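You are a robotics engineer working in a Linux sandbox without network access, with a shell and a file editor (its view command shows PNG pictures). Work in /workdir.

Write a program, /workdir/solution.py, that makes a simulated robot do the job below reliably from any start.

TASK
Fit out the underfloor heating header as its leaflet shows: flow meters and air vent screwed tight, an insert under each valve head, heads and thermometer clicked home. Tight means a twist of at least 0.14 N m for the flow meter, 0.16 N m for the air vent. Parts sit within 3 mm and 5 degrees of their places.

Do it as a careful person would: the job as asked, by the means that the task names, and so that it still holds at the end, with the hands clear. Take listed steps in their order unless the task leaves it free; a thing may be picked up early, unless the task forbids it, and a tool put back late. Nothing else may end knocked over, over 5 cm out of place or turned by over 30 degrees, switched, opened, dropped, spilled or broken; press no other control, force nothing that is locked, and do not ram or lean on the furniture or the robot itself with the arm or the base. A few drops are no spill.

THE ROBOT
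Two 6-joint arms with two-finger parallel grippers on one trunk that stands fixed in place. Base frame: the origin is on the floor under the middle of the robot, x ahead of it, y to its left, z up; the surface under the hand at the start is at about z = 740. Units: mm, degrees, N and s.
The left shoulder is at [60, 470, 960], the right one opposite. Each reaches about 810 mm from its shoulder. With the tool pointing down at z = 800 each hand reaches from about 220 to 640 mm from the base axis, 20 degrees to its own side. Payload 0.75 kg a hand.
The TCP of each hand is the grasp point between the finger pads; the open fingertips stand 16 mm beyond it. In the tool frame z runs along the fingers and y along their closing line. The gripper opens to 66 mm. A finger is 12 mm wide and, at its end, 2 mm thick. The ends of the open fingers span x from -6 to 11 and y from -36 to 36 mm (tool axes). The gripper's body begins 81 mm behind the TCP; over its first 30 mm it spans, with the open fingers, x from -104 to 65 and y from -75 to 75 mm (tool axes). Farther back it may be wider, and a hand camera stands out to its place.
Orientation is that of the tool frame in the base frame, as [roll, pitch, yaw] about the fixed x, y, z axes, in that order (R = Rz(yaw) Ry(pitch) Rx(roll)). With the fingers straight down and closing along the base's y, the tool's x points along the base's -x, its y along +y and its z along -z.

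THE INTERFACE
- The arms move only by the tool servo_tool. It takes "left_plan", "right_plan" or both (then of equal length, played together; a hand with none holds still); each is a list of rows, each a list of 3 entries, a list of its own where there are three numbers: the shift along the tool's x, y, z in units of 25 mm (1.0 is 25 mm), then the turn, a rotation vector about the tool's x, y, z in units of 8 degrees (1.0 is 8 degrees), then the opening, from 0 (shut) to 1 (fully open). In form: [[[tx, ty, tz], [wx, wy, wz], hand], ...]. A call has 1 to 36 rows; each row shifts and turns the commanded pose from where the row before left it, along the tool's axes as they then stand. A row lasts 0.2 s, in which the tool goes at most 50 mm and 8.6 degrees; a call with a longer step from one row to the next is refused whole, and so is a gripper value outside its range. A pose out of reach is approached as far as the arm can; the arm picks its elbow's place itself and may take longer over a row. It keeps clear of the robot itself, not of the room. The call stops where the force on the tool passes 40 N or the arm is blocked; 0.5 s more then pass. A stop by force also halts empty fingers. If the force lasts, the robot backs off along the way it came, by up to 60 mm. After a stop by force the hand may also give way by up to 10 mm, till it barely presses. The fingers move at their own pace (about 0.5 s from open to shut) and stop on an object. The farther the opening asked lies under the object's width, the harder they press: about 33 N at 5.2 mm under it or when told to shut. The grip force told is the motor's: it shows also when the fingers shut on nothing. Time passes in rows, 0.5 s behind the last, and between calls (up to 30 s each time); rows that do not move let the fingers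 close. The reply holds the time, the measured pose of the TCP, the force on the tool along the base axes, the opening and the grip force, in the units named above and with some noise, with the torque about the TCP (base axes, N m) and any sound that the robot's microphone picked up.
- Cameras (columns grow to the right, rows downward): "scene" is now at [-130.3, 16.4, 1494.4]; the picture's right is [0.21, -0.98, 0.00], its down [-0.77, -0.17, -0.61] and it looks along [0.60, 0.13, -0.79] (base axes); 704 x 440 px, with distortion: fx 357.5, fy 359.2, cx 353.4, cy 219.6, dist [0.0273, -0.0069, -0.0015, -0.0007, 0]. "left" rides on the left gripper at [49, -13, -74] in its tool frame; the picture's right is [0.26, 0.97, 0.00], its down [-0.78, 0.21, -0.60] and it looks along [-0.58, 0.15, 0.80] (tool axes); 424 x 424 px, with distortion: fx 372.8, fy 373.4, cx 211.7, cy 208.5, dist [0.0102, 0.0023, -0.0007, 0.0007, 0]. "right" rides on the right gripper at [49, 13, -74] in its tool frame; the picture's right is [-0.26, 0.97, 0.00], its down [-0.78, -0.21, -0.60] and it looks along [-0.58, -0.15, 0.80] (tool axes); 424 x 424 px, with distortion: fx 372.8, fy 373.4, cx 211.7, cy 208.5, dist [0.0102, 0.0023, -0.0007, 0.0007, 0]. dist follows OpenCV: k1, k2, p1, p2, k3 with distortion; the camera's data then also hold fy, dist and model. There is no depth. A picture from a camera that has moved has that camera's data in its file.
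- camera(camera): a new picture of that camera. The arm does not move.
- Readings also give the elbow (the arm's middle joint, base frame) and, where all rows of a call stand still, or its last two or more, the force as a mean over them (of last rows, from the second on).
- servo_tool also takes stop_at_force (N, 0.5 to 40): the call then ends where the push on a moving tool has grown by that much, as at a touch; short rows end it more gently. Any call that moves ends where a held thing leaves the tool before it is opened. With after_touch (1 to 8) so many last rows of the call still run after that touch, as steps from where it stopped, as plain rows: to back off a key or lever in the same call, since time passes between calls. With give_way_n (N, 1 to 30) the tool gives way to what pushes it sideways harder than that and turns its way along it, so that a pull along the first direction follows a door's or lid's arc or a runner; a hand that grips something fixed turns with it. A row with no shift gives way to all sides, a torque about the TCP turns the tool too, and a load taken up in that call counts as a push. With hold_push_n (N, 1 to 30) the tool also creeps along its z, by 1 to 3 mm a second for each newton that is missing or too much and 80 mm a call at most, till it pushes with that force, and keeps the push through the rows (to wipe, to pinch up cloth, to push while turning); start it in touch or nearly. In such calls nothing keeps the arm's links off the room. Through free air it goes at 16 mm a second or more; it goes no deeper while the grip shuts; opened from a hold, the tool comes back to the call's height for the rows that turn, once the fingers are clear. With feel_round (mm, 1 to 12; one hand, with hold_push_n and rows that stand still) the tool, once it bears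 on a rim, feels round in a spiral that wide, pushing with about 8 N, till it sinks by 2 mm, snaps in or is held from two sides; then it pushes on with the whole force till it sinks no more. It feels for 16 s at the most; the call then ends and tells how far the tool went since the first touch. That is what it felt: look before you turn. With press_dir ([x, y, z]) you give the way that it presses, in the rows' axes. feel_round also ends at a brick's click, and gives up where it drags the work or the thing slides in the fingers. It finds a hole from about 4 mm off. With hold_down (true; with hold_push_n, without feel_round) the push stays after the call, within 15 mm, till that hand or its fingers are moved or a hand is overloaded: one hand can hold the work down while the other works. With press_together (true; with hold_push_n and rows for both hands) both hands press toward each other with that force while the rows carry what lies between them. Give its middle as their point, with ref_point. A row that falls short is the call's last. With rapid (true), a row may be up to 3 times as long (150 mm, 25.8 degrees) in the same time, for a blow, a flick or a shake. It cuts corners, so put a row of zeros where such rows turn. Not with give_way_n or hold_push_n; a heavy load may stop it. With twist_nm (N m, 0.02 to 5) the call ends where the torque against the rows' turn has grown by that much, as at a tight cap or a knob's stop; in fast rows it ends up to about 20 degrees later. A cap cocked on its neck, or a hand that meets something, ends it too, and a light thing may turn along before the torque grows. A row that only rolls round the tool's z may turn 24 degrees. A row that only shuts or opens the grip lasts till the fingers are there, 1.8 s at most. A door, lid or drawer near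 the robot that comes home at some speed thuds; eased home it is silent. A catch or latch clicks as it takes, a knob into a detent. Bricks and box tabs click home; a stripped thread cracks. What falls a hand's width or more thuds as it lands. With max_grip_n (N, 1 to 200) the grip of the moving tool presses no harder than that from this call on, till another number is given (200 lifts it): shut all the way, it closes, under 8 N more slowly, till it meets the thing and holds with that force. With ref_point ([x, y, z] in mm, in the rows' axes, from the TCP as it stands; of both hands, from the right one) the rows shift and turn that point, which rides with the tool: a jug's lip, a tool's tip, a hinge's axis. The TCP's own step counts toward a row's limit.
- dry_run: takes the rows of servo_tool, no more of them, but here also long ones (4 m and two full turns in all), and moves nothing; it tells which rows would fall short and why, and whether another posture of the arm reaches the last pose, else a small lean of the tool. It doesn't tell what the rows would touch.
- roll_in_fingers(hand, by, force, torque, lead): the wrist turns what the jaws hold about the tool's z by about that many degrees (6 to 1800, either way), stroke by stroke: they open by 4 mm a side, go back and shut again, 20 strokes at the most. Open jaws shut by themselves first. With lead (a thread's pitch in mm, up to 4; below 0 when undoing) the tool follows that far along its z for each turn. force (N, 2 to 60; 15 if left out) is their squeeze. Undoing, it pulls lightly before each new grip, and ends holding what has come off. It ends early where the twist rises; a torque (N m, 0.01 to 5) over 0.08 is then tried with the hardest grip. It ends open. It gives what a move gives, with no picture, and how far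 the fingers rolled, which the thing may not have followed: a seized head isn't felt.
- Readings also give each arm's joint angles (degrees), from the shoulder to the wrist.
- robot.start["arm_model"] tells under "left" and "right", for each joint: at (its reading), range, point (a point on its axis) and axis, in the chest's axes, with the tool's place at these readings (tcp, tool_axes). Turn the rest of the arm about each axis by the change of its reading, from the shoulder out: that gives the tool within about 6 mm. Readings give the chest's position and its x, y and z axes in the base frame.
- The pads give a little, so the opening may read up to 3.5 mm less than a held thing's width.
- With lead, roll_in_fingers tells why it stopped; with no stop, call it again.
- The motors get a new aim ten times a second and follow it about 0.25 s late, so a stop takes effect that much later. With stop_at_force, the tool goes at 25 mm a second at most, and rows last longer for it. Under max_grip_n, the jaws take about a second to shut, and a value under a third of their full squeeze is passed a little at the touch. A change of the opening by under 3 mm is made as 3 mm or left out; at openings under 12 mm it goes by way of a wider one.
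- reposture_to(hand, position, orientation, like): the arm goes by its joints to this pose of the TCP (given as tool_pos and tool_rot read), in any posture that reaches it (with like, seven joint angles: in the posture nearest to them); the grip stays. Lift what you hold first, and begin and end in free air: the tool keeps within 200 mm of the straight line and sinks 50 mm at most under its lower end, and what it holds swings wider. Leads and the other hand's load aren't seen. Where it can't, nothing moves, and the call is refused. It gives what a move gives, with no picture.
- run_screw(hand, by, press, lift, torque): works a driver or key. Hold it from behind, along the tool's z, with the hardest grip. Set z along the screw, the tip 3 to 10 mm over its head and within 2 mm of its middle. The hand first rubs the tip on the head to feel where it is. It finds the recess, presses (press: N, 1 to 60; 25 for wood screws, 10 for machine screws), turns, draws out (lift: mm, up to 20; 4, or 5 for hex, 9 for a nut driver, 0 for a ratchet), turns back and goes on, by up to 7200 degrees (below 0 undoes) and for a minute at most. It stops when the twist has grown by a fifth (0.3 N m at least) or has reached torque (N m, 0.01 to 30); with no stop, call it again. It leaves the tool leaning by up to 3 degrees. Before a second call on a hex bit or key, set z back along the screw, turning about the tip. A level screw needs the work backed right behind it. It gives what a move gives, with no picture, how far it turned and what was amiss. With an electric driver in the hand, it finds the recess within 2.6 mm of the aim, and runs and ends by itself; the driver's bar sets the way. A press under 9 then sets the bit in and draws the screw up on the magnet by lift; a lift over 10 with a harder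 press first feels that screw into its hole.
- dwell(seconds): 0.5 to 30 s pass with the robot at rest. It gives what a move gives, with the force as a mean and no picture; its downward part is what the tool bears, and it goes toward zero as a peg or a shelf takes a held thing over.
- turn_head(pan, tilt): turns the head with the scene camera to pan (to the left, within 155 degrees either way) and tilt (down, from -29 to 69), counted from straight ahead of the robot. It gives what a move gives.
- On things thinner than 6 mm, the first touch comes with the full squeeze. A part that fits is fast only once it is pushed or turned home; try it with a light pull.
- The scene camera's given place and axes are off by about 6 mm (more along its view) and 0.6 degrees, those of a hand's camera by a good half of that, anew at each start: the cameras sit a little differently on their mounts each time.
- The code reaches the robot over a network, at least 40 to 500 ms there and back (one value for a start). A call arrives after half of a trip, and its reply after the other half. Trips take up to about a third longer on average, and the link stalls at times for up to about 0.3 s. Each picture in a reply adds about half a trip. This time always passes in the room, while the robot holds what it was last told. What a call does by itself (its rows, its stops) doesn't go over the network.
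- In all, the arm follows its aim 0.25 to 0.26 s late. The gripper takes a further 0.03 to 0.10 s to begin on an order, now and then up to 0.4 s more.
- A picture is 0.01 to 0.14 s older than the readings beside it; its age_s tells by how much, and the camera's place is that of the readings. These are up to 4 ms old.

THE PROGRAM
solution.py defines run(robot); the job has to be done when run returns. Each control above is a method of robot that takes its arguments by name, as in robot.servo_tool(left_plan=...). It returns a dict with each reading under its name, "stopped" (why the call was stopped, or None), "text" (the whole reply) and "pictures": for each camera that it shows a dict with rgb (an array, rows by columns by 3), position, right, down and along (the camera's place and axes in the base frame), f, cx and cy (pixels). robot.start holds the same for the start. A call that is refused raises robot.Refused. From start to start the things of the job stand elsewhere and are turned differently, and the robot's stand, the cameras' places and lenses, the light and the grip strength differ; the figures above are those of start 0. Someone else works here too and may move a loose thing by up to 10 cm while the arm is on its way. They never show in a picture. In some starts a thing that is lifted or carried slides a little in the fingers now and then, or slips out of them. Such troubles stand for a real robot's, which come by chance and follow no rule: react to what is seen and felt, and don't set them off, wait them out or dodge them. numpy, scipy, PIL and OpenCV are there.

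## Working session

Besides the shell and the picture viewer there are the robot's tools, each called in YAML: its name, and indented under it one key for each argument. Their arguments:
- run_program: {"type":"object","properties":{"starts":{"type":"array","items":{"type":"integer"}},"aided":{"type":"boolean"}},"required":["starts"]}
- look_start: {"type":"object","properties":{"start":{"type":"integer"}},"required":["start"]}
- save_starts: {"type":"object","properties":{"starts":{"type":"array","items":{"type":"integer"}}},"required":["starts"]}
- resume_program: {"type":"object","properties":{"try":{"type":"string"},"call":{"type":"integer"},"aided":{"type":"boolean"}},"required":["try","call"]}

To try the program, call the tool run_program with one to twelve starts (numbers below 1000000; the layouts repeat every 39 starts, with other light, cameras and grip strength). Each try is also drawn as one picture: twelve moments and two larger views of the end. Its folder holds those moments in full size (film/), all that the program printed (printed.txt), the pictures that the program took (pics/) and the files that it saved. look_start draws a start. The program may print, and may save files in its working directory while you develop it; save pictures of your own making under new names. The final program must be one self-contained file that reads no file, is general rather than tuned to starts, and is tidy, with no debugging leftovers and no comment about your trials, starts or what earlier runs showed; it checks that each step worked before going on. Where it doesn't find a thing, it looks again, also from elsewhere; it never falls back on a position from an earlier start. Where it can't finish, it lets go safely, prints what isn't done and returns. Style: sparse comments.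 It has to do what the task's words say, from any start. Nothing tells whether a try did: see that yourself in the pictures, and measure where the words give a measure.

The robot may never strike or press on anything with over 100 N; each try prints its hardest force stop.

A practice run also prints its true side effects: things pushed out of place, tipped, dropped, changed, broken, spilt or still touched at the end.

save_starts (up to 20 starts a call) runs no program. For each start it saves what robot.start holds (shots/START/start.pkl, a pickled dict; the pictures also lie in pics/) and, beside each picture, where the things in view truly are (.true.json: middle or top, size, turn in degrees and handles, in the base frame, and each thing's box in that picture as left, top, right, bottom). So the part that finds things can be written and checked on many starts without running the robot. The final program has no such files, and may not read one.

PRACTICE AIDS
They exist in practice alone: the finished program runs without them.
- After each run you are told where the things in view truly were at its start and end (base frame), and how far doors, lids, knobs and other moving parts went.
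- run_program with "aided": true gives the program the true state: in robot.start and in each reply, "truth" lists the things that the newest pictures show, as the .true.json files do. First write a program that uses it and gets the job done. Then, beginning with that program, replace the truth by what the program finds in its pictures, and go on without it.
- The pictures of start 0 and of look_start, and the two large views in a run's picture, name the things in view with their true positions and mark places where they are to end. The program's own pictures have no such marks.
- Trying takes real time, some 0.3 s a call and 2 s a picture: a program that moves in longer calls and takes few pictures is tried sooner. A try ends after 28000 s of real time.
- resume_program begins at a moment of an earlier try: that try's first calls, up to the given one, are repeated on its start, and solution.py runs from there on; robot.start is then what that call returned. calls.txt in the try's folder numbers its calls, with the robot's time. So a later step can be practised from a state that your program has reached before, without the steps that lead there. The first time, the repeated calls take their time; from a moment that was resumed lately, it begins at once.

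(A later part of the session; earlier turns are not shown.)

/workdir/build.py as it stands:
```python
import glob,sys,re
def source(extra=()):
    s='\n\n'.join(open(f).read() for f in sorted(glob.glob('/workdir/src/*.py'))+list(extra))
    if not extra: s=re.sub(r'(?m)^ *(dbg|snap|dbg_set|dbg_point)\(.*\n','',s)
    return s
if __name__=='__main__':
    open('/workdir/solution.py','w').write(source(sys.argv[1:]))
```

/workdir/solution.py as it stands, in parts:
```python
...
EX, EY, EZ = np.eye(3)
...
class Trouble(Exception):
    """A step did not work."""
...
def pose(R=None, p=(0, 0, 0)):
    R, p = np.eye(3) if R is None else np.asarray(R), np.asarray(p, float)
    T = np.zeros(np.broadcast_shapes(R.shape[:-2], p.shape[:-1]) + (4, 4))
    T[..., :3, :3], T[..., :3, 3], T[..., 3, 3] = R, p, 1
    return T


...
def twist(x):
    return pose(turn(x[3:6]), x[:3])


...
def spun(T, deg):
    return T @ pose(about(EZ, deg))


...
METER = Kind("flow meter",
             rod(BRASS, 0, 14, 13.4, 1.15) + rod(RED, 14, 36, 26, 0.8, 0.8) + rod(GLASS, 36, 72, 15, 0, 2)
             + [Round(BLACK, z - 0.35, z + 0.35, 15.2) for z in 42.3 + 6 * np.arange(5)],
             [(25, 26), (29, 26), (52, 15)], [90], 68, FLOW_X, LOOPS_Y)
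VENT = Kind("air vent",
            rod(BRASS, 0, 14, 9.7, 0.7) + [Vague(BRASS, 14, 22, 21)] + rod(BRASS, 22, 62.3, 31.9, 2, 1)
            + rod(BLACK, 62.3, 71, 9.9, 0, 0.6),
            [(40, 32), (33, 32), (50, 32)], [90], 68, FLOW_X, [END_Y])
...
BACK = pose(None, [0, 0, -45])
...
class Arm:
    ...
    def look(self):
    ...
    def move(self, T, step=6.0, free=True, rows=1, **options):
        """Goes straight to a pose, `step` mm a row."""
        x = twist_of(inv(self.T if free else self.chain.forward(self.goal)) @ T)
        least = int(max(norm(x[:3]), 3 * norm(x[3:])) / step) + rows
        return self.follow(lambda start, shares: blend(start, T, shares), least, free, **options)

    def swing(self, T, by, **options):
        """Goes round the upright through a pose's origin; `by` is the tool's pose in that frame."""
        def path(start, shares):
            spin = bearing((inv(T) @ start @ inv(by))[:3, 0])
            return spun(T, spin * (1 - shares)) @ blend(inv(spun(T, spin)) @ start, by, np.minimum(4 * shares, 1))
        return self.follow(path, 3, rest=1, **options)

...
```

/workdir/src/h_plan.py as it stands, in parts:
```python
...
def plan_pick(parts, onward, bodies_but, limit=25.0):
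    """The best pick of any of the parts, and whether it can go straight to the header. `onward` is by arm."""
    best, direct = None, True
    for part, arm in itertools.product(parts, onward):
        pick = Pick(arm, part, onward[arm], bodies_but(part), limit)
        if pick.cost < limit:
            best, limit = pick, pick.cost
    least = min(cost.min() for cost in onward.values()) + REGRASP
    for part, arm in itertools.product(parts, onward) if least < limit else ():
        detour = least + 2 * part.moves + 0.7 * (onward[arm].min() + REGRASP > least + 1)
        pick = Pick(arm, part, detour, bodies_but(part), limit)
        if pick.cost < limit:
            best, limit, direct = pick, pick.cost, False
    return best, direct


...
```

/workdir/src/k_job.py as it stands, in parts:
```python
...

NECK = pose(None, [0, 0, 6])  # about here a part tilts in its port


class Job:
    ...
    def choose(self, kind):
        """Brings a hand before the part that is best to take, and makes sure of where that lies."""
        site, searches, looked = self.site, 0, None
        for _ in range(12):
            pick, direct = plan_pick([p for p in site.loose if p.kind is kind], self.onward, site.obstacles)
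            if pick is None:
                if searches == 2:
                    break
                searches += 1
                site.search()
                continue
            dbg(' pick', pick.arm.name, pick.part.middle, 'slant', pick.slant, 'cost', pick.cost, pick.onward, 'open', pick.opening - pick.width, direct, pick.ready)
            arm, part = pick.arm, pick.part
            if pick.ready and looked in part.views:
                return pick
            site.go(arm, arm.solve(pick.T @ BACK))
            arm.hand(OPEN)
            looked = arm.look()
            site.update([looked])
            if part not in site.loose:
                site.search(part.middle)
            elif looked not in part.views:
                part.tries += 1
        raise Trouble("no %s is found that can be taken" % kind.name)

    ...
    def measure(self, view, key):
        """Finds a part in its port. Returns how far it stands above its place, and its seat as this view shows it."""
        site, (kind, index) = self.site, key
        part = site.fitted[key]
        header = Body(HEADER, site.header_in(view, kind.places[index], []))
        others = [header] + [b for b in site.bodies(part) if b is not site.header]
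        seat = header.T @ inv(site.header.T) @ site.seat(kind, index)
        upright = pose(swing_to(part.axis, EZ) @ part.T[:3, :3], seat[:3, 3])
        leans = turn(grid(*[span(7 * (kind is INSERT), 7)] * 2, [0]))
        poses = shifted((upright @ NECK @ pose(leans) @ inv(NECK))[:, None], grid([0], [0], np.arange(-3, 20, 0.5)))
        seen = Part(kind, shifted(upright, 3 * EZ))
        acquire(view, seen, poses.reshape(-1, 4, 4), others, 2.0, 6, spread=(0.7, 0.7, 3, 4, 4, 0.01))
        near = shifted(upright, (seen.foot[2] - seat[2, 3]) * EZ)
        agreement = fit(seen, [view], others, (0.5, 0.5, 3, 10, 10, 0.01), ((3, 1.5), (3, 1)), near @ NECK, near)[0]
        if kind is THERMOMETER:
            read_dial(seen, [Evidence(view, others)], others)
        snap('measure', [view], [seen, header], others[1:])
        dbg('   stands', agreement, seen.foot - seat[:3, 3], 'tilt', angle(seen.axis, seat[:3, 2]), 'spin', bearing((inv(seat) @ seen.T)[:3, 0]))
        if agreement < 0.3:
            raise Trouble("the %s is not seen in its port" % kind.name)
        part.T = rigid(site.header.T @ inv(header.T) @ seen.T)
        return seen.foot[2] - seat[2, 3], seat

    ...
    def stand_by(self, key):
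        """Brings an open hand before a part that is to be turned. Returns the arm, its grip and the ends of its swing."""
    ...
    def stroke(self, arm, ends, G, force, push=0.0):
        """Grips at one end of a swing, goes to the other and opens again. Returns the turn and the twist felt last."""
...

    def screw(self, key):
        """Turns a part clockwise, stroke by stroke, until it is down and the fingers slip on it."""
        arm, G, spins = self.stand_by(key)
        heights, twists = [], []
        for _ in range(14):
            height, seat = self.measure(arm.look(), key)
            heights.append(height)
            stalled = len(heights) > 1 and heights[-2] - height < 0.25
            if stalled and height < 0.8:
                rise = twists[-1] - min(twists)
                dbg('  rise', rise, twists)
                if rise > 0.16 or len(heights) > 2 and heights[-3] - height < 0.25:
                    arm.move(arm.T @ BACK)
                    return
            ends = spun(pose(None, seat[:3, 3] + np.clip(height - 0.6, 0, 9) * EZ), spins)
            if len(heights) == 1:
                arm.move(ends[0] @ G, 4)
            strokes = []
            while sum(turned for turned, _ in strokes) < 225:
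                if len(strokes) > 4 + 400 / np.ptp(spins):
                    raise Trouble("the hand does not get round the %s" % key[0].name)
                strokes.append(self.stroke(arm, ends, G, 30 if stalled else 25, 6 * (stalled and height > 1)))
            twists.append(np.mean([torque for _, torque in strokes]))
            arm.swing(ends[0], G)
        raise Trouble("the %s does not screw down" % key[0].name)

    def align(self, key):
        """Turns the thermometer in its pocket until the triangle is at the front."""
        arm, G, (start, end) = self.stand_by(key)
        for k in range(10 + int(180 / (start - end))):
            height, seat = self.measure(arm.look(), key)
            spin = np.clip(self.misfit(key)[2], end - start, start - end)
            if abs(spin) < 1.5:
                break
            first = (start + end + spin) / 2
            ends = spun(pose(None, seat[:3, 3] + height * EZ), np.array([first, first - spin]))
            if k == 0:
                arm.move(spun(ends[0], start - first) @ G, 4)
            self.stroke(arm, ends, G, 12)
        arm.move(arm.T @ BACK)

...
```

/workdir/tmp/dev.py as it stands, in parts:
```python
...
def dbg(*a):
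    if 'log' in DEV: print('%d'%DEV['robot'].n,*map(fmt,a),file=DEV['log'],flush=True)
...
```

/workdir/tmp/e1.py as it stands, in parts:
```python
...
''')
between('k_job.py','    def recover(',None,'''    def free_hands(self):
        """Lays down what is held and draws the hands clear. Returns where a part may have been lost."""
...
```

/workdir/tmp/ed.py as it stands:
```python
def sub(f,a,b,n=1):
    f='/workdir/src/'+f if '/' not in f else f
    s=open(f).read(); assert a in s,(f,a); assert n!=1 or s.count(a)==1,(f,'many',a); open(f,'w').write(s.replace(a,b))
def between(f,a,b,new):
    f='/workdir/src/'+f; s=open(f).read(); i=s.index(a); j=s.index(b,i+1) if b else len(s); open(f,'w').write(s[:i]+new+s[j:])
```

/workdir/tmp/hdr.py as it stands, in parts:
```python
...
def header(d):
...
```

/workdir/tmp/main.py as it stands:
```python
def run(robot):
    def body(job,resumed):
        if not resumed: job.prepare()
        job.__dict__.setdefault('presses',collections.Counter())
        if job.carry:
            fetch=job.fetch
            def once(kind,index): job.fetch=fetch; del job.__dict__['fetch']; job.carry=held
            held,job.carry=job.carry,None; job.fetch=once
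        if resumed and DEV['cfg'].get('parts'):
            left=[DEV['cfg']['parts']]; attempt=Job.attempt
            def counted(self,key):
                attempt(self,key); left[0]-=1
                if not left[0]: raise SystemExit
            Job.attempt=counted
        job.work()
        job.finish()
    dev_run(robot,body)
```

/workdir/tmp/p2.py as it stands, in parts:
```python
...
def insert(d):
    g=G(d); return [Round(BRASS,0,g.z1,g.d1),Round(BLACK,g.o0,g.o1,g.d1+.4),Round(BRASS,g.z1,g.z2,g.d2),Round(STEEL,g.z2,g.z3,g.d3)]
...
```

```bash
cd /workdir && export OMP_NUM_THREADS=1 OPENBLAS_NUM_THREADS=1 && grep -h rise runs/026_*/log.txt; python3 tmp/sm.py 026 | cut -c1-260; cat src/d_sight.py
```

```text
289   rise 0.14 [0.2 0.2 0.2 0.2 0.3 0.3]
311   rise 0.44 [0.2 0.2 0.2 0.2 0.3 0.3 0.6]
728   rise 0.33 [0.1 0.1 0.1 0.1 0.2 0.4]
938   rise 0.32 [0.2 0.2 0.3 0.3 0.5 0.6]
1076   rise 0.47 [0.4 0.3 0.4 0.6 0.8]
366   rise 0.40 [0.2 0.2 0.2 0.2 0.3 0.6]
553   rise 0.20 [0.3 0.2 0.3 0.3 0.4]
726   rise 0.41 [0.3 0.3 0.3 0.3 0.6 0.7]
853   rise 0.24 [0.1 0.1 0.2 0.3 0.4]
217   rise 0.38 [0.2 0.2 0.2 0.1 0.5 0.5 0.5]
343   rise 0.22 [0.3 0.3 0.3 0.3 0.6 0.5]
488   rise 0.22 [0.4 0.4 0.4 0.4 0.5 0.6]
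602   rise 0.19 [0.2 0.2 0.2 0.2 0.4]
198   rise 0.28 [0.3 0.3 0.3 0.4 0.6 0.6]
344   rise 0.48 [0.3 0.3 0.3 0.3 0.7 0.7]
469   rise 0.34 [0.3 0.3 0.3 0.3 0.6 0.6]
592   rise 0.24 [0.3 0.2 0.2 0.2 0.5 0.5]
026_start15
  19 calibrated left 7 [0.5 0.3 -0.1 -0.7 -3.5 -1.7] [617.6 -33.3 738.9 0.0 0.0 -0.3]
  40 calibrated right 7 [-0.4 0.3 -0.2 0.8 -3.3 -1.1] [619.7 -30.8 738.8 0.0 0.0 -0.1]
  1535 END t 3627.20 cpu 100.56
  64 mete0 pk1 pt0 pr1 ps0 st43 0.54 [-0.3 -0.1 0.2] tilt 0.35 rise 0.44 120S3 ; 136S17 ; 170S18 ; 180S4 ; 204S9 ; 222S12 ; 230S8 ; 236S8 ; 264S4 
  312 mete1 pk1 pt0 pr1 ps0 st79 0.53 [-0.1 -0.0 -0.3] tilt 0.11 rise 0.33 316 search3; 392S3 ; 404S11 ; 410S6 ; 428S10 ; 434S12 ; 454S10 ; 466S10 ; 526S10 ; 534S5 ; 547S11 ; 557S11 ; 571S10 ; 585S10 ; 591S10 ; 601S10 ; 625S10 ; 635S4 ; 653S10 
  729 mete2 pk2 pt1 pr1 ps0 st32 0.57 [-0.2 -0.1 -0.4] tilt 0.10 rise 0.32 801S16 ; 841S16 
  939 vent0 pk1 pt0 pr1 ps0 st0 0.29 [0.3 0.0 3.2] tilt 0.35  974 TROUBLE the air vent is not seen in its port 
  974 vent0 pk0 pt0 pr0 ps0 st20 0.54 [0.2 0.0 -0.4] tilt 0.22 rise 0.47 977 search1
  1077 inse2 pk1 pt0 pr1 ps1 st0 0.34 [0.0 0.1 0.0] tilt 0.73  1092 slid 0.29 [-3.1 -0.4 2.4 -0.6 0.1 -0.0]; 1094 slid 0.32 [4.7 -0.4 -1.9 -1.3 4.5 -0.1]; 1140S21 
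  1148 inse1 pk1 pt0 pr1 ps1 st0 0.47 [-0.0 -0.0 -0.2] tilt 0.31  
  1218 inse0 pk1 pt0 pr1 ps1 st0 0.43 [-0.1 -0.0 0.2] tilt 1.05  
  1282 head0 pk1 pt0 pr1 ps1 st0 0.57 [-0.4 -0.2 0.2] tilt 0.25  1335 snap
  1343 head1 pk1 pt0 pr1 ps1 st0 0.50 [-0.1 0.1 -0.1] tilt 0.08  1400 snap
  1408 head2 pk1 pt0 pr1 ps1 st0 0.56 [-0.3 -0.2 -0.3] tilt 0.28  1466 snap
  1474 ther0 pk1 pt0 pr1 ps1 st0 0.67 [0.3 0.4 -0.5] tilt 0.49 spin 0.09  1526 snap
  true: hea z837 t0 hea z837 t0 hea z837 t0 ins z822 t0 ins z822 t0 ins z822 t0 met z844 t0 met z844 t0 met z844 t0 the z821 t0 y-90 ven z844 t0
026_start24
  19 calibrated left 7 [-0.6 -0.0 0.1 1.8 0.6 -2.0] [603.9 -81.7 740.0 0.0 0.0 -0.3]
  36 calibrated right 7 [1.1 -0.0 0.0 -2.1 -1.7 1.4] [609.5 -76.8 739.9 0.0 0.0 0.4]
  1349 END t 3092.70 cpu 114.73
  65 mete0 pk1 pt0 pr1 ps0 st57 0.51 [-0.2 -0.1 0.2] tilt 0.30 rise 0.40 111S7 ; 165S10 ; 175S8 ; 195S11 ; 247S8 ; 265S13 ; 289S3 ; 299S11 
  367 mete1 pk2 pt1 pr1 ps0 st25 0.58 [-0.1 -0.2 -0.2] tilt 0.16 rise 0.20 371 search3; 472S17 ; 532S18 
  554 mete2 pk2 pt1 pr1 ps0 st24 0.52 [-0.3 -0.2 0.0] tilt 0.17 rise 0.41 569 slid 0.63 [2.9 0.2 -0.2 0.1 -1.6 -0.0]
  727 vent0 pk1 pt0 pr1 ps0 st17 0.44 [0.1 -0.3 0.0] tilt 0.13 rise 0.24 770S8 ; 794S11 
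  854 inse1 pk1 pt0 pr1 ps1 st0 0.39 [0.0 0.0 -0.3] tilt 0.64  
  919 inse2 pk2 pt1 pr1 ps1 st0 0.36 [-0.1 0.1 -0.4] tilt 0.18  
  1014 inse0 pk1 pt0 pr1 ps1 st0 0.34 [-0.1 0.0 -0.2] tilt 0.76  
  1088 head0 pk1 pt0 pr1 ps1 st0 0.46 [-0.3 0.2 -0.1] tilt 0.19  1143 snap
  1151 head1 pk1 pt0 pr1 ps1 st0 0.55 [-0.2 -0.3 0.4] tilt 0.31  1207 snap
  1215 head2 pk1 pt0 pr1 ps1 st0 0.52 [-0.2 -0.4 -0.0] tilt 0.30  1218 search3; 1279 snap
  1287 ther0 pk1 pt0 pr1 ps1 st0 0.61 [0.4 0.4 -0.3] tilt 0.76 spin -0.06  1340 snap
  true: hea z837 t0 hea z837 t1 hea z837 t0 ins z822 t0 ins z822 t0 ins z822 t0 met z844 t0 met z844 t0 met z844 t0 the z821 t1 y-90 ven z844 t0
026_start3
  19 calibrated left 7 [0.7 0.2 -0.4 -3.5 -1.1 -1.5] [513.7 25.5 741.1 0.0 0.0 0.1]
  36 calibrated right 7 [0.8 0.4 -0.3 -3.6 1.3 -1.7] [506.1 15.9 740.0 0.0 0.0 -0.6]
  1118 END t 2434.00 cpu 146.36
  68 mete2 pk1 pt0 pr1 ps0 st22 0.55 [0.2 -0.2 0.1] tilt 0.07 rise 0.38 158S12 
  218 mete1 pk1 pt0 pr1 ps0 st18 0.47 [-0.4 -0.1 0.1] tilt 0.44 rise 0.22 
  344 mete0 pk2 pt1 pr1 ps0 st18 0.50 [-0.5 -0.2 0.3] tilt 0.53 rise 0.22 
  489 vent0 pk1 pt0 pr1 ps0 st15 0.39 [0.1 0.1 -0.5] tilt 0.20 rise 0.19 
  603 inse2 pk1 pt0 pr1 ps1 st0 0.48 [0.0 0.1 -0.1] tilt 0.18  
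  679 inse1 pk1 pt0 pr1 ps1 st0 0.44 [-0.0 -0.1 -0.1] tilt 0.42  693 slid 0.39 [-2.4 -0.1 0.6 0.2 -2.7 -0.0]
  747 inse0 pk1 pt0 pr1 ps1 st0 0.38 [-0.0 0.0 -0.5] tilt 0.60  751 search3
  820 head0 pk1 pt0 pr1 ps2 st0 0.60 [-0.1 0.1 0.4] tilt 0.44  900 snap
  909 head1 pk1 pt0 pr1 ps1 st0 0.61 [0.1 -0.1 -0.1] tilt 0.42  914 search3; 971 snap
  980 head2 pk2 pt1 pr1 ps1 st0 0.63 [0.0 -0.1 0.4] tilt 0.83  1051 snap
  1059 ther0 pk1 pt0 pr1 ps1 st0 0.64 [0.3 0.4 -0.5] tilt 0.48 spin 0.50  1109 snap
  true: hea z837 t0 hea z837 t0 hea z837 t0 ins z822 t0 ins z822 t0 ins z822 t0 met z844 t0 met z844 t0 met z844 t0 the z821 t0 y-90 ven z844 t0
026_start9
  20 calibrated left 7 [-0.5 -0.0 0.1 2.0 0.7 -3.6] [452.8 67.0 739.3 0.0 0.0 -0.2]
  37 calibrated right 7 [-0.6 0.1 -0.1 0.9 1.6 0.4] [454.2 68.7 739.7 0.0 0.0 -0.1]
  1090 END t 2712.90 cpu 181.15
  72 mete2 pk1 pt0 pr1 ps0 st18 0.47 [-0.3 -0.1 -0.2] tilt 0.29 rise 0.28 89 slid 0.73 [0.1 0.1 -3.7 -0.4 -0.7 -0.0]
  199 mete1 pk2 pt1 pr1 ps0 st18 0.47 [-0.4 -0.1 -0.1] tilt 0.25 rise 0.48 
  345 mete0 pk1 pt0 pr1 ps0 st18 0.49 [-0.4 -0.0 0.1] tilt 0.25 rise 0.34 
  470 vent0 pk1 pt0 pr1 ps0 st18 0.38 [0.1 0.0 -0.0] tilt 0.10 rise 0.24 
  593 inse2 pk1 pt0 pr1 ps1 st0 0.37 [0.0 -0.1 0.0] tilt 0.93  598 search3
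  668 inse1 pk1 pt0 pr1 ps1 st0 0.44 [-0.0 0.0 -0.3] tilt 0.43  729S5 
  735 inse0 pk1 pt0 pr1 ps1 st0 0.41 [-0.1 -0.0 -0.1] tilt 0.34  
  807 head0 pk1 pt0 pr1 ps1 st0 0.62 [-0.2 -0.0 0.0] tilt 0.22  861 snap
  869 head1 pk1 pt0 pr1 ps1 st0 0.50 [-0.4 -0.1 0.5] tilt 1.28  927 snap
  935 head2 pk2 pt1 pr1 ps1 st0 0.61 [0.0 0.1 0.5] tilt 1.36  939 search3; 962 slid 0.37 [4.0 -0.1 -0.5 0.3 -2.4 0.0]; 1021 snap
  1029 ther0 pk1 pt0 pr1 ps1 st0 0.65 [0.3 0.4 -0.5] tilt 0.50 spin 0.02  1081 snap
  true: hea z837 t1 hea z837 t0 hea z837 t0 ins z822 t0 ins z822 t0 ins z822 t0 met z844 t0 met z844 t0 met z844 t0 the z821 t0 y-90 ven z844 t0
# ---------------------------------------------------------------- pictures

# material: typical colour, spread of its brightness, spread of its hue
LOOKS = {
    TABLE: ((72, 88, 106), 0.25, 0.04), BRASS: ((150, 112, 40), 0.45, 0.10), BORE: ((80, 48, 10), 0.45, 0.15),
    STEEL: ((150, 145, 138), 0.45, 0.06), RED: ((165, 45, 42), 0.30, 0.12), BLUE: ((48, 80, 145), 0.30, 0.10),
    WOOD: ((140, 108, 72), 0.35, 0.05), WHITE: ((185, 183, 178), 0.20, 0.03), GREY: ((90, 92, 94), 0.25, 0.04),
    BLACK: ((30, 30, 31), 0.40, 0.06), GLASS: ((135, 140, 143), 0.25, 0.06), PAPER: ((170, 163, 152), 0.30, 0.08),
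    HAND: ((30, 28, 26), 0.45, 0.06), MAT: ((75, 105, 75), 0.25, 0.04), OTHER: ((100, 100, 100), 0.60, 0.30),
}
COLOUR, SHADE, TINT = (np.array([LOOKS[m][k] for m in sorted(LOOKS)], float) for k in range(3))


def contrasts():
    """For each two materials, the mix of R, G and B that tells them apart best."""
    spread = (SHADE ** 2)[:, None, None] * COLOUR[:, :, None] * COLOUR[:, None]
    spread += ((TINT * norm(COLOUR, axis=1)) ** 2)[:, None, None] * np.eye(3)
    return unit(np.linalg.solve(spread[:, None] + spread[None], (COLOUR[None] - COLOUR[:, None])[..., None])[..., 0])


CONTRAST = contrasts()


def camera_pose(picture):
    return rigid(pose(np.array([picture["right"], picture["down"], picture["along"]]).T, picture["position"]))


class View:
    """A picture with the camera's pose and what hides parts of it."""

    def __init__(self, picture, T, cover=()):
        self.T, self.cover = T, list(cover)
        self.f, self.c = np.array([picture["f"], picture["fy"]]), np.array([picture["cx"], picture["cy"]])
        self.dist = picture["dist"]
        self.rgb = cv2.GaussianBlur(picture["rgb"].astype(np.float32), (0, 0), 0.6)
        self.size = np.array(self.rgb.shape[1::-1])

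    @property
    def eye(self):
        return self.T[:3, 3]

    def moved(self, T, cover):
        view = copy.copy(self)
        view.T, view.cover = T, list(cover)
        return view

    def bend(self, n):
        k1, k2, p1, p2, _ = self.dist
        x, y = n[..., 0], n[..., 1]
        r = np.minimum(x * x + y * y, 2.0)
        s = 1 + k1 * r + k2 * r * r
        return np.stack([x * s + 2 * p1 * x * y + p2 * (r + 2 * x * x), y * s + p1 * (r + 2 * y * y) + 2 * p2 * x * y], -1)

    def pixels(self, X):
        return self.bend(X[..., :2] / np.maximum(X[..., 2:], 1.0)) * self.f + self.c

    def project(self, P):
        return self.pixels((P - self.eye) @ self.T[:3, :3])

    def rays(self, uv):
        n = goal = (uv - self.c) / self.f
        for _ in range(3):
            n = n + goal - self.bend(n)
        return unit(np.concatenate([n, np.ones(n.shape[:-1] + (1,))], -1)) @ self.T[:3, :3].T

    def inside(self, uv, rim=0):
        return np.all((uv >= rim) & (uv <= self.size - 1 - rim), -1)

    def cast(self, bodies, uv):
        return cast(list(bodies) + self.cover, self.eye, self.rays(uv))


def sample(image, uv):
    flat = uv.reshape(-1, 2).astype(np.float32)
    grid = np.resize(flat, (len(flat) // 1024 + 1, 1024, 2))
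    out = cv2.remap(image, grid, None, cv2.INTER_LINEAR, borderMode=cv2.BORDER_REPLICATE)
    return out.reshape((-1,) + image.shape[2:])[:len(flat)].reshape(uv.shape[:-1] + image.shape[2:])


class Outline:
    """Points on the edges of a body that a view should show."""

    def __init__(self, view, body, others=(), spacing=4.0):
        eye = apply(inv(body.T), view.eye)
        parts = [p.edges(eye, spacing * max(norm(eye - p.middle), 40) / view.f[0]) for p in body.pieces]
        P, D = (np.vstack(x) for x in zip(*parts))
        W = apply(body.T, P)
        uv = view.project(W)
        i = np.flatnonzero(view.inside(uv, 4))
        bodies = [body, *others]
        i = i[cast(bodies + view.cover, view.eye, unit(W[i] - view.eye))[0] > norm(W[i] - view.eye, axis=1) - 0.4]
        n = unit(view.project(W[i] + 0.1 * D[i] @ body.T[:3, :3].T) - uv[i])[:, ::-1] * [1, -1]
        _, stuff, face, owner = (x.reshape(2, -1) for x in view.cast(bodies, np.vstack([uv[i] - n, uv[i] + n])))
        keep = (face[0] != face[1]) & (owner == 0).any(0) & (owner < len(bodies)).all(0) & (stuff != HAND).any(0)
        self.index = i[keep]
        self.view, self.P, self.uv, self.n, self.stuff = view, P[self.index], uv[self.index], n[keep], stuff[:, keep]
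        self.plain = (self.stuff[0] == self.stuff[1]) | (self.stuff == OTHER).any(0)
        self.mix = np.where(self.plain[:, None], unit(np.ones(3)), CONTRAST[self.stuff[0], self.stuff[1]])

    def search(self, reach):
        """Keeps the strongest steps in colour across each point."""
        s = np.arange(-reach - 1.5, reach + 1.6, 0.5)
        line = self.uv[:, None] + s[:, None] * self.n[:, None]
        side = 1.3 * (self.n[:, ::-1] * [1, -1])[:, None]
        rgb = sum(sample(self.view.rgb, line + k * side) for k in (-1, 0, 1)) / 3
        value = np.einsum("nsc,nc->ns", rgb, self.mix)
        step = (value[:, 4:] - value[:, :-4] + value[:, 3:-1] - value[:, 1:-3]) / 3
        step = np.where(self.plain[:, None], np.abs(step), step)
        a, b, c = step[:, :-2], step[:, 1:-1], step[:, 2:]
        strength = np.where((b > a) & (b >= c), b / (rgb[:, 3:-3].mean(-1) + 25), 0)
        place = s[3:-3] + 0.25 * (a - c) / np.minimum(a + c - 2 * b, -1e-6) * (strength > 0)
        best = np.argsort(-strength, 1)[:, :5]
        self.place = np.take_along_axis(place, best, 1)
        strength = np.maximum(np.take_along_axis(strength, best, 1), 0)
        self.strength = strength ** 2 / (strength ** 2 + 0.045 ** 2) * np.where(self.plain, 0.4, 1.0)[:, None]
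        self.strength *= np.sqrt(strength / np.maximum(strength[:, :1], 1e-6))
        return self

    def offsets(self, X):
        """How far the points lie along their normals, given in the camera's frame."""
        return np.sum((self.view.pixels(X) - self.uv) * self.n, -1)

    def pull(self, at, width):
        """For points at these offsets: the way to the likeliest edge, and its weight."""
        gap = self.place - at[:, None]
        weight = self.strength / (1 + (gap / width) ** 2) ** 2
        k = weight.argmax(1)[:, None]
        return np.take_along_axis(gap, k, 1)[:, 0], np.take_along_axis(weight, k, 1)[:, 0]


def fit(body, views, others=(), spread=(20, 20, 20, 8, 8, 8), passes=((10, 6), (5, 3), (3, 1.5)), pivot=None, near=None):
    """Moves the body onto its edges in the views. It may leave `near` by about `spread`, in the pivot's axes.

    Returns how well the edges agree (0 to 1) and the information about the pose."""
    near = body.T if near is None else near
    pivot = near if pivot is None else pivot
    rest, stiff = inv(pivot) @ near, 1 / np.square(spread, dtype=float)
    x, agreement, H = twist_of(inv(pivot) @ body.T @ inv(rest)), 0.0, np.zeros((6, 6))
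    for reach, width in passes:
        lines = [o.search(reach) for o in (Outline(v, body, others) for v in views) if len(o.P) > 8]
        if not lines:
            return 0.0, H
        steps = [pivot @ twist(x + e) @ rest for e in 0.01 * np.eye(6)]
        slopes = [np.array([o.offsets(apply(inv(o.view.T) @ T, o.P)) for T in steps]).T / 0.01 for o in lines]
        A, dx = np.vstack(slopes), np.zeros(6)
        for narrow in np.linspace(1, 0.6, 8):
            gap, w = (np.concatenate(z) for z in zip(*(o.pull(J @ dx, width * narrow) for o, J in zip(lines, slopes))))
            H = A.T @ (A * w[:, None]) / (2 + width * width)
            dx += np.linalg.solve(H + np.diag(stiff), A.T @ (w * gap) / (2 + width * width) - stiff * (x + dx))
        x = x + dx
        body.T = rigid(pivot @ twist(x) @ rest)
        agreement = w.sum() / sum(np.where(o.plain, 0.4, 1.0).sum() for o in lines)
    return agreement, H


def likeliest(view, body, poses, others, blur, keep):
    """The few poses, among many with a similar look, whose edges best suit the blurred picture."""
    line = Outline(view, body, others, 2 * blur)
    pick = np.random.default_rng(0).permutation(np.flatnonzero(~line.plain | line.plain.all()))[:350]
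    soft = cv2.GaussianBlur(view.rgb, (0, 0), blur)
    slope = np.dstack([g / (soft.mean(-1, keepdims=True) + 25) for g in np.gradient(soft, axis=(1, 0))]) * blur
    mix = (line.n[pick, :, None] * line.mix[pick, None]).reshape(-1, 6).astype(np.float32)
    scores = []
    for some in np.array_split(poses, len(poses) // 1000 + 1):
        uv = view.pixels(apply(inv(view.T) @ some, line.P[pick]))
        at = np.clip(np.round(uv).astype(int), 0, view.size - 1)
        step = np.einsum("knc,nc->kn", slope[at[..., 1], at[..., 0]], mix)
        scores.append((np.tanh(np.where(line.plain[pick], np.abs(step), step) / 0.08) * view.inside(uv)).sum(1))
    scores, found = np.concatenate(scores), []
    marks = view.pixels(apply(inv(view.T) @ poses, line.P[pick[:6]]))
    for _ in range(keep if len(pick) else 0):
        k = scores.argmax()
        found.append(poses[k])
        scores[norm(marks - marks[k], axis=-1).max(-1) < 5 * blur] = -np.inf
    return found


def acquire(view, body, poses, others=(), blur=2.5, keep=4, **limits):
    """Fits the body from the likeliest of these poses and keeps the best fit."""
    best = (0.0, np.zeros((6, 6)), body.T)
    passes = ((int(4 * blur), 3 * blur), (6, 4), (4, 2.5), (3, 1.5))
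    for k, T in enumerate(likeliest(view, body, poses, others, blur, keep)):
        for skip in (0, 2)[:1 + (k < 2)]:
            body.T = T
            best = max(best, (*fit(body, [view], others, passes=passes[skip:], **limits), body.T), key=lambda r: r[0])
    body.T = best[2]
    return best[:2]
```

```bash
cd /workdir && export OMP_NUM_THREADS=1 OPENBLAS_NUM_THREADS=1 && python3 - <<'E'
import sys; sys.path.insert(0,'tmp')
from ed import *
sub('k_job.py','if agreement < 0.3:','if agreement < 0.25:')
between('k_job.py','    def screw(self, key):','    def align(self, key):','''    def screw(self, key):
        """Turns a part clockwise, stroke by stroke, until it is down and the fingers slip on it with enough twist."""
        kind, (arm, G, spins) = key[0], self.stand_by(key)
        heights, twists, stalls = [], [], 0
        for _ in range(15):
            height, seat = self.measure(arm.look(), key)
            stalls = stalls + 1 if heights and heights[-1] - height < 0.25 else 0
            heights.append(height)
            if stalls and height < 0.8:
                rise = twists[-1] - min(twists)
                dbg('  rise', rise, twists)
                if rise > TIGHT[kind] + 0.03 or stalls > 2:
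                    arm.move(arm.T @ BACK)
                    return
            ends = spun(pose(None, seat[:3, 3] + np.clip(height - 0.6, 0, 9) * EZ), spins)
            if len(heights) == 1:
                arm.move(ends[0] @ G, 4)
            strokes, force = [], 200 if kind is VENT or stalls else 25
            while sum(turned for turned, _ in strokes) < 225:
                if len(strokes) > 4 + 400 / np.ptp(spins):
                    raise Trouble("the hand does not get round the %s" % kind.name)
                strokes.append(self.stroke(arm, ends, G, force, 6 * (stalls > 0 and height > 1)))
            twists.append(np.mean([torque for _, torque in strokes]))
            arm.swing(ends[0], G)
        raise Trouble("the %s does not screw down" % kind.name)

''')
sub('k_job.py','''NECK = pose(None, [0, 0, 6])  # about here a part tilts in its port
''','''NECK = pose(None, [0, 0, 6])  # about here a part tilts in its port
TIGHT = {METER: 0.14, VENT: 0.16}
''')
sub('k_job.py','pick, direct = plan_pick','pick = plan_pick')
sub('k_job.py',"pick.opening - pick.width, direct, pick.ready)","pick.opening - pick.width, pick.ready)")
sub('h_plan.py','''"""The best pick of any of the parts, and whether it can go straight to the header. `onward` is by arm."""
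    best, direct = None, True''','''"""The best pick of any of the parts, be it one after which the part has to be taken anew. `onward` is by arm."""
    best = None''')
sub('h_plan.py','''best, limit, direct = pick, pick.cost, False
    return best, direct''','''best, limit = pick, pick.cost
    return best''')
E
grep -n plan_pick src/*.py tmp/*.py | grep -v sol_; python3 build.py tmp/dev.py tmp/main.py && python3 -c "
import solution; print('ok')"; df -h /workdir | tail -1; du -sh runs/026_start3
```

```text
src/h_plan.py:134:def plan_pick(parts, onward, bodies_but, limit=25.0):
src/k_job.py:34:            pick = plan_pick([p for p in site.loose if p.kind is kind], self.onward, site.obstacles)
tmp/t_plan.py:17:                pick,direct=plan_pick([p for p in site.loose if p.kind is kind],onward,site.obstacles)
ok
/dev/vda        252G  2.6G   79G   4% /
75M	runs/026_start3
```

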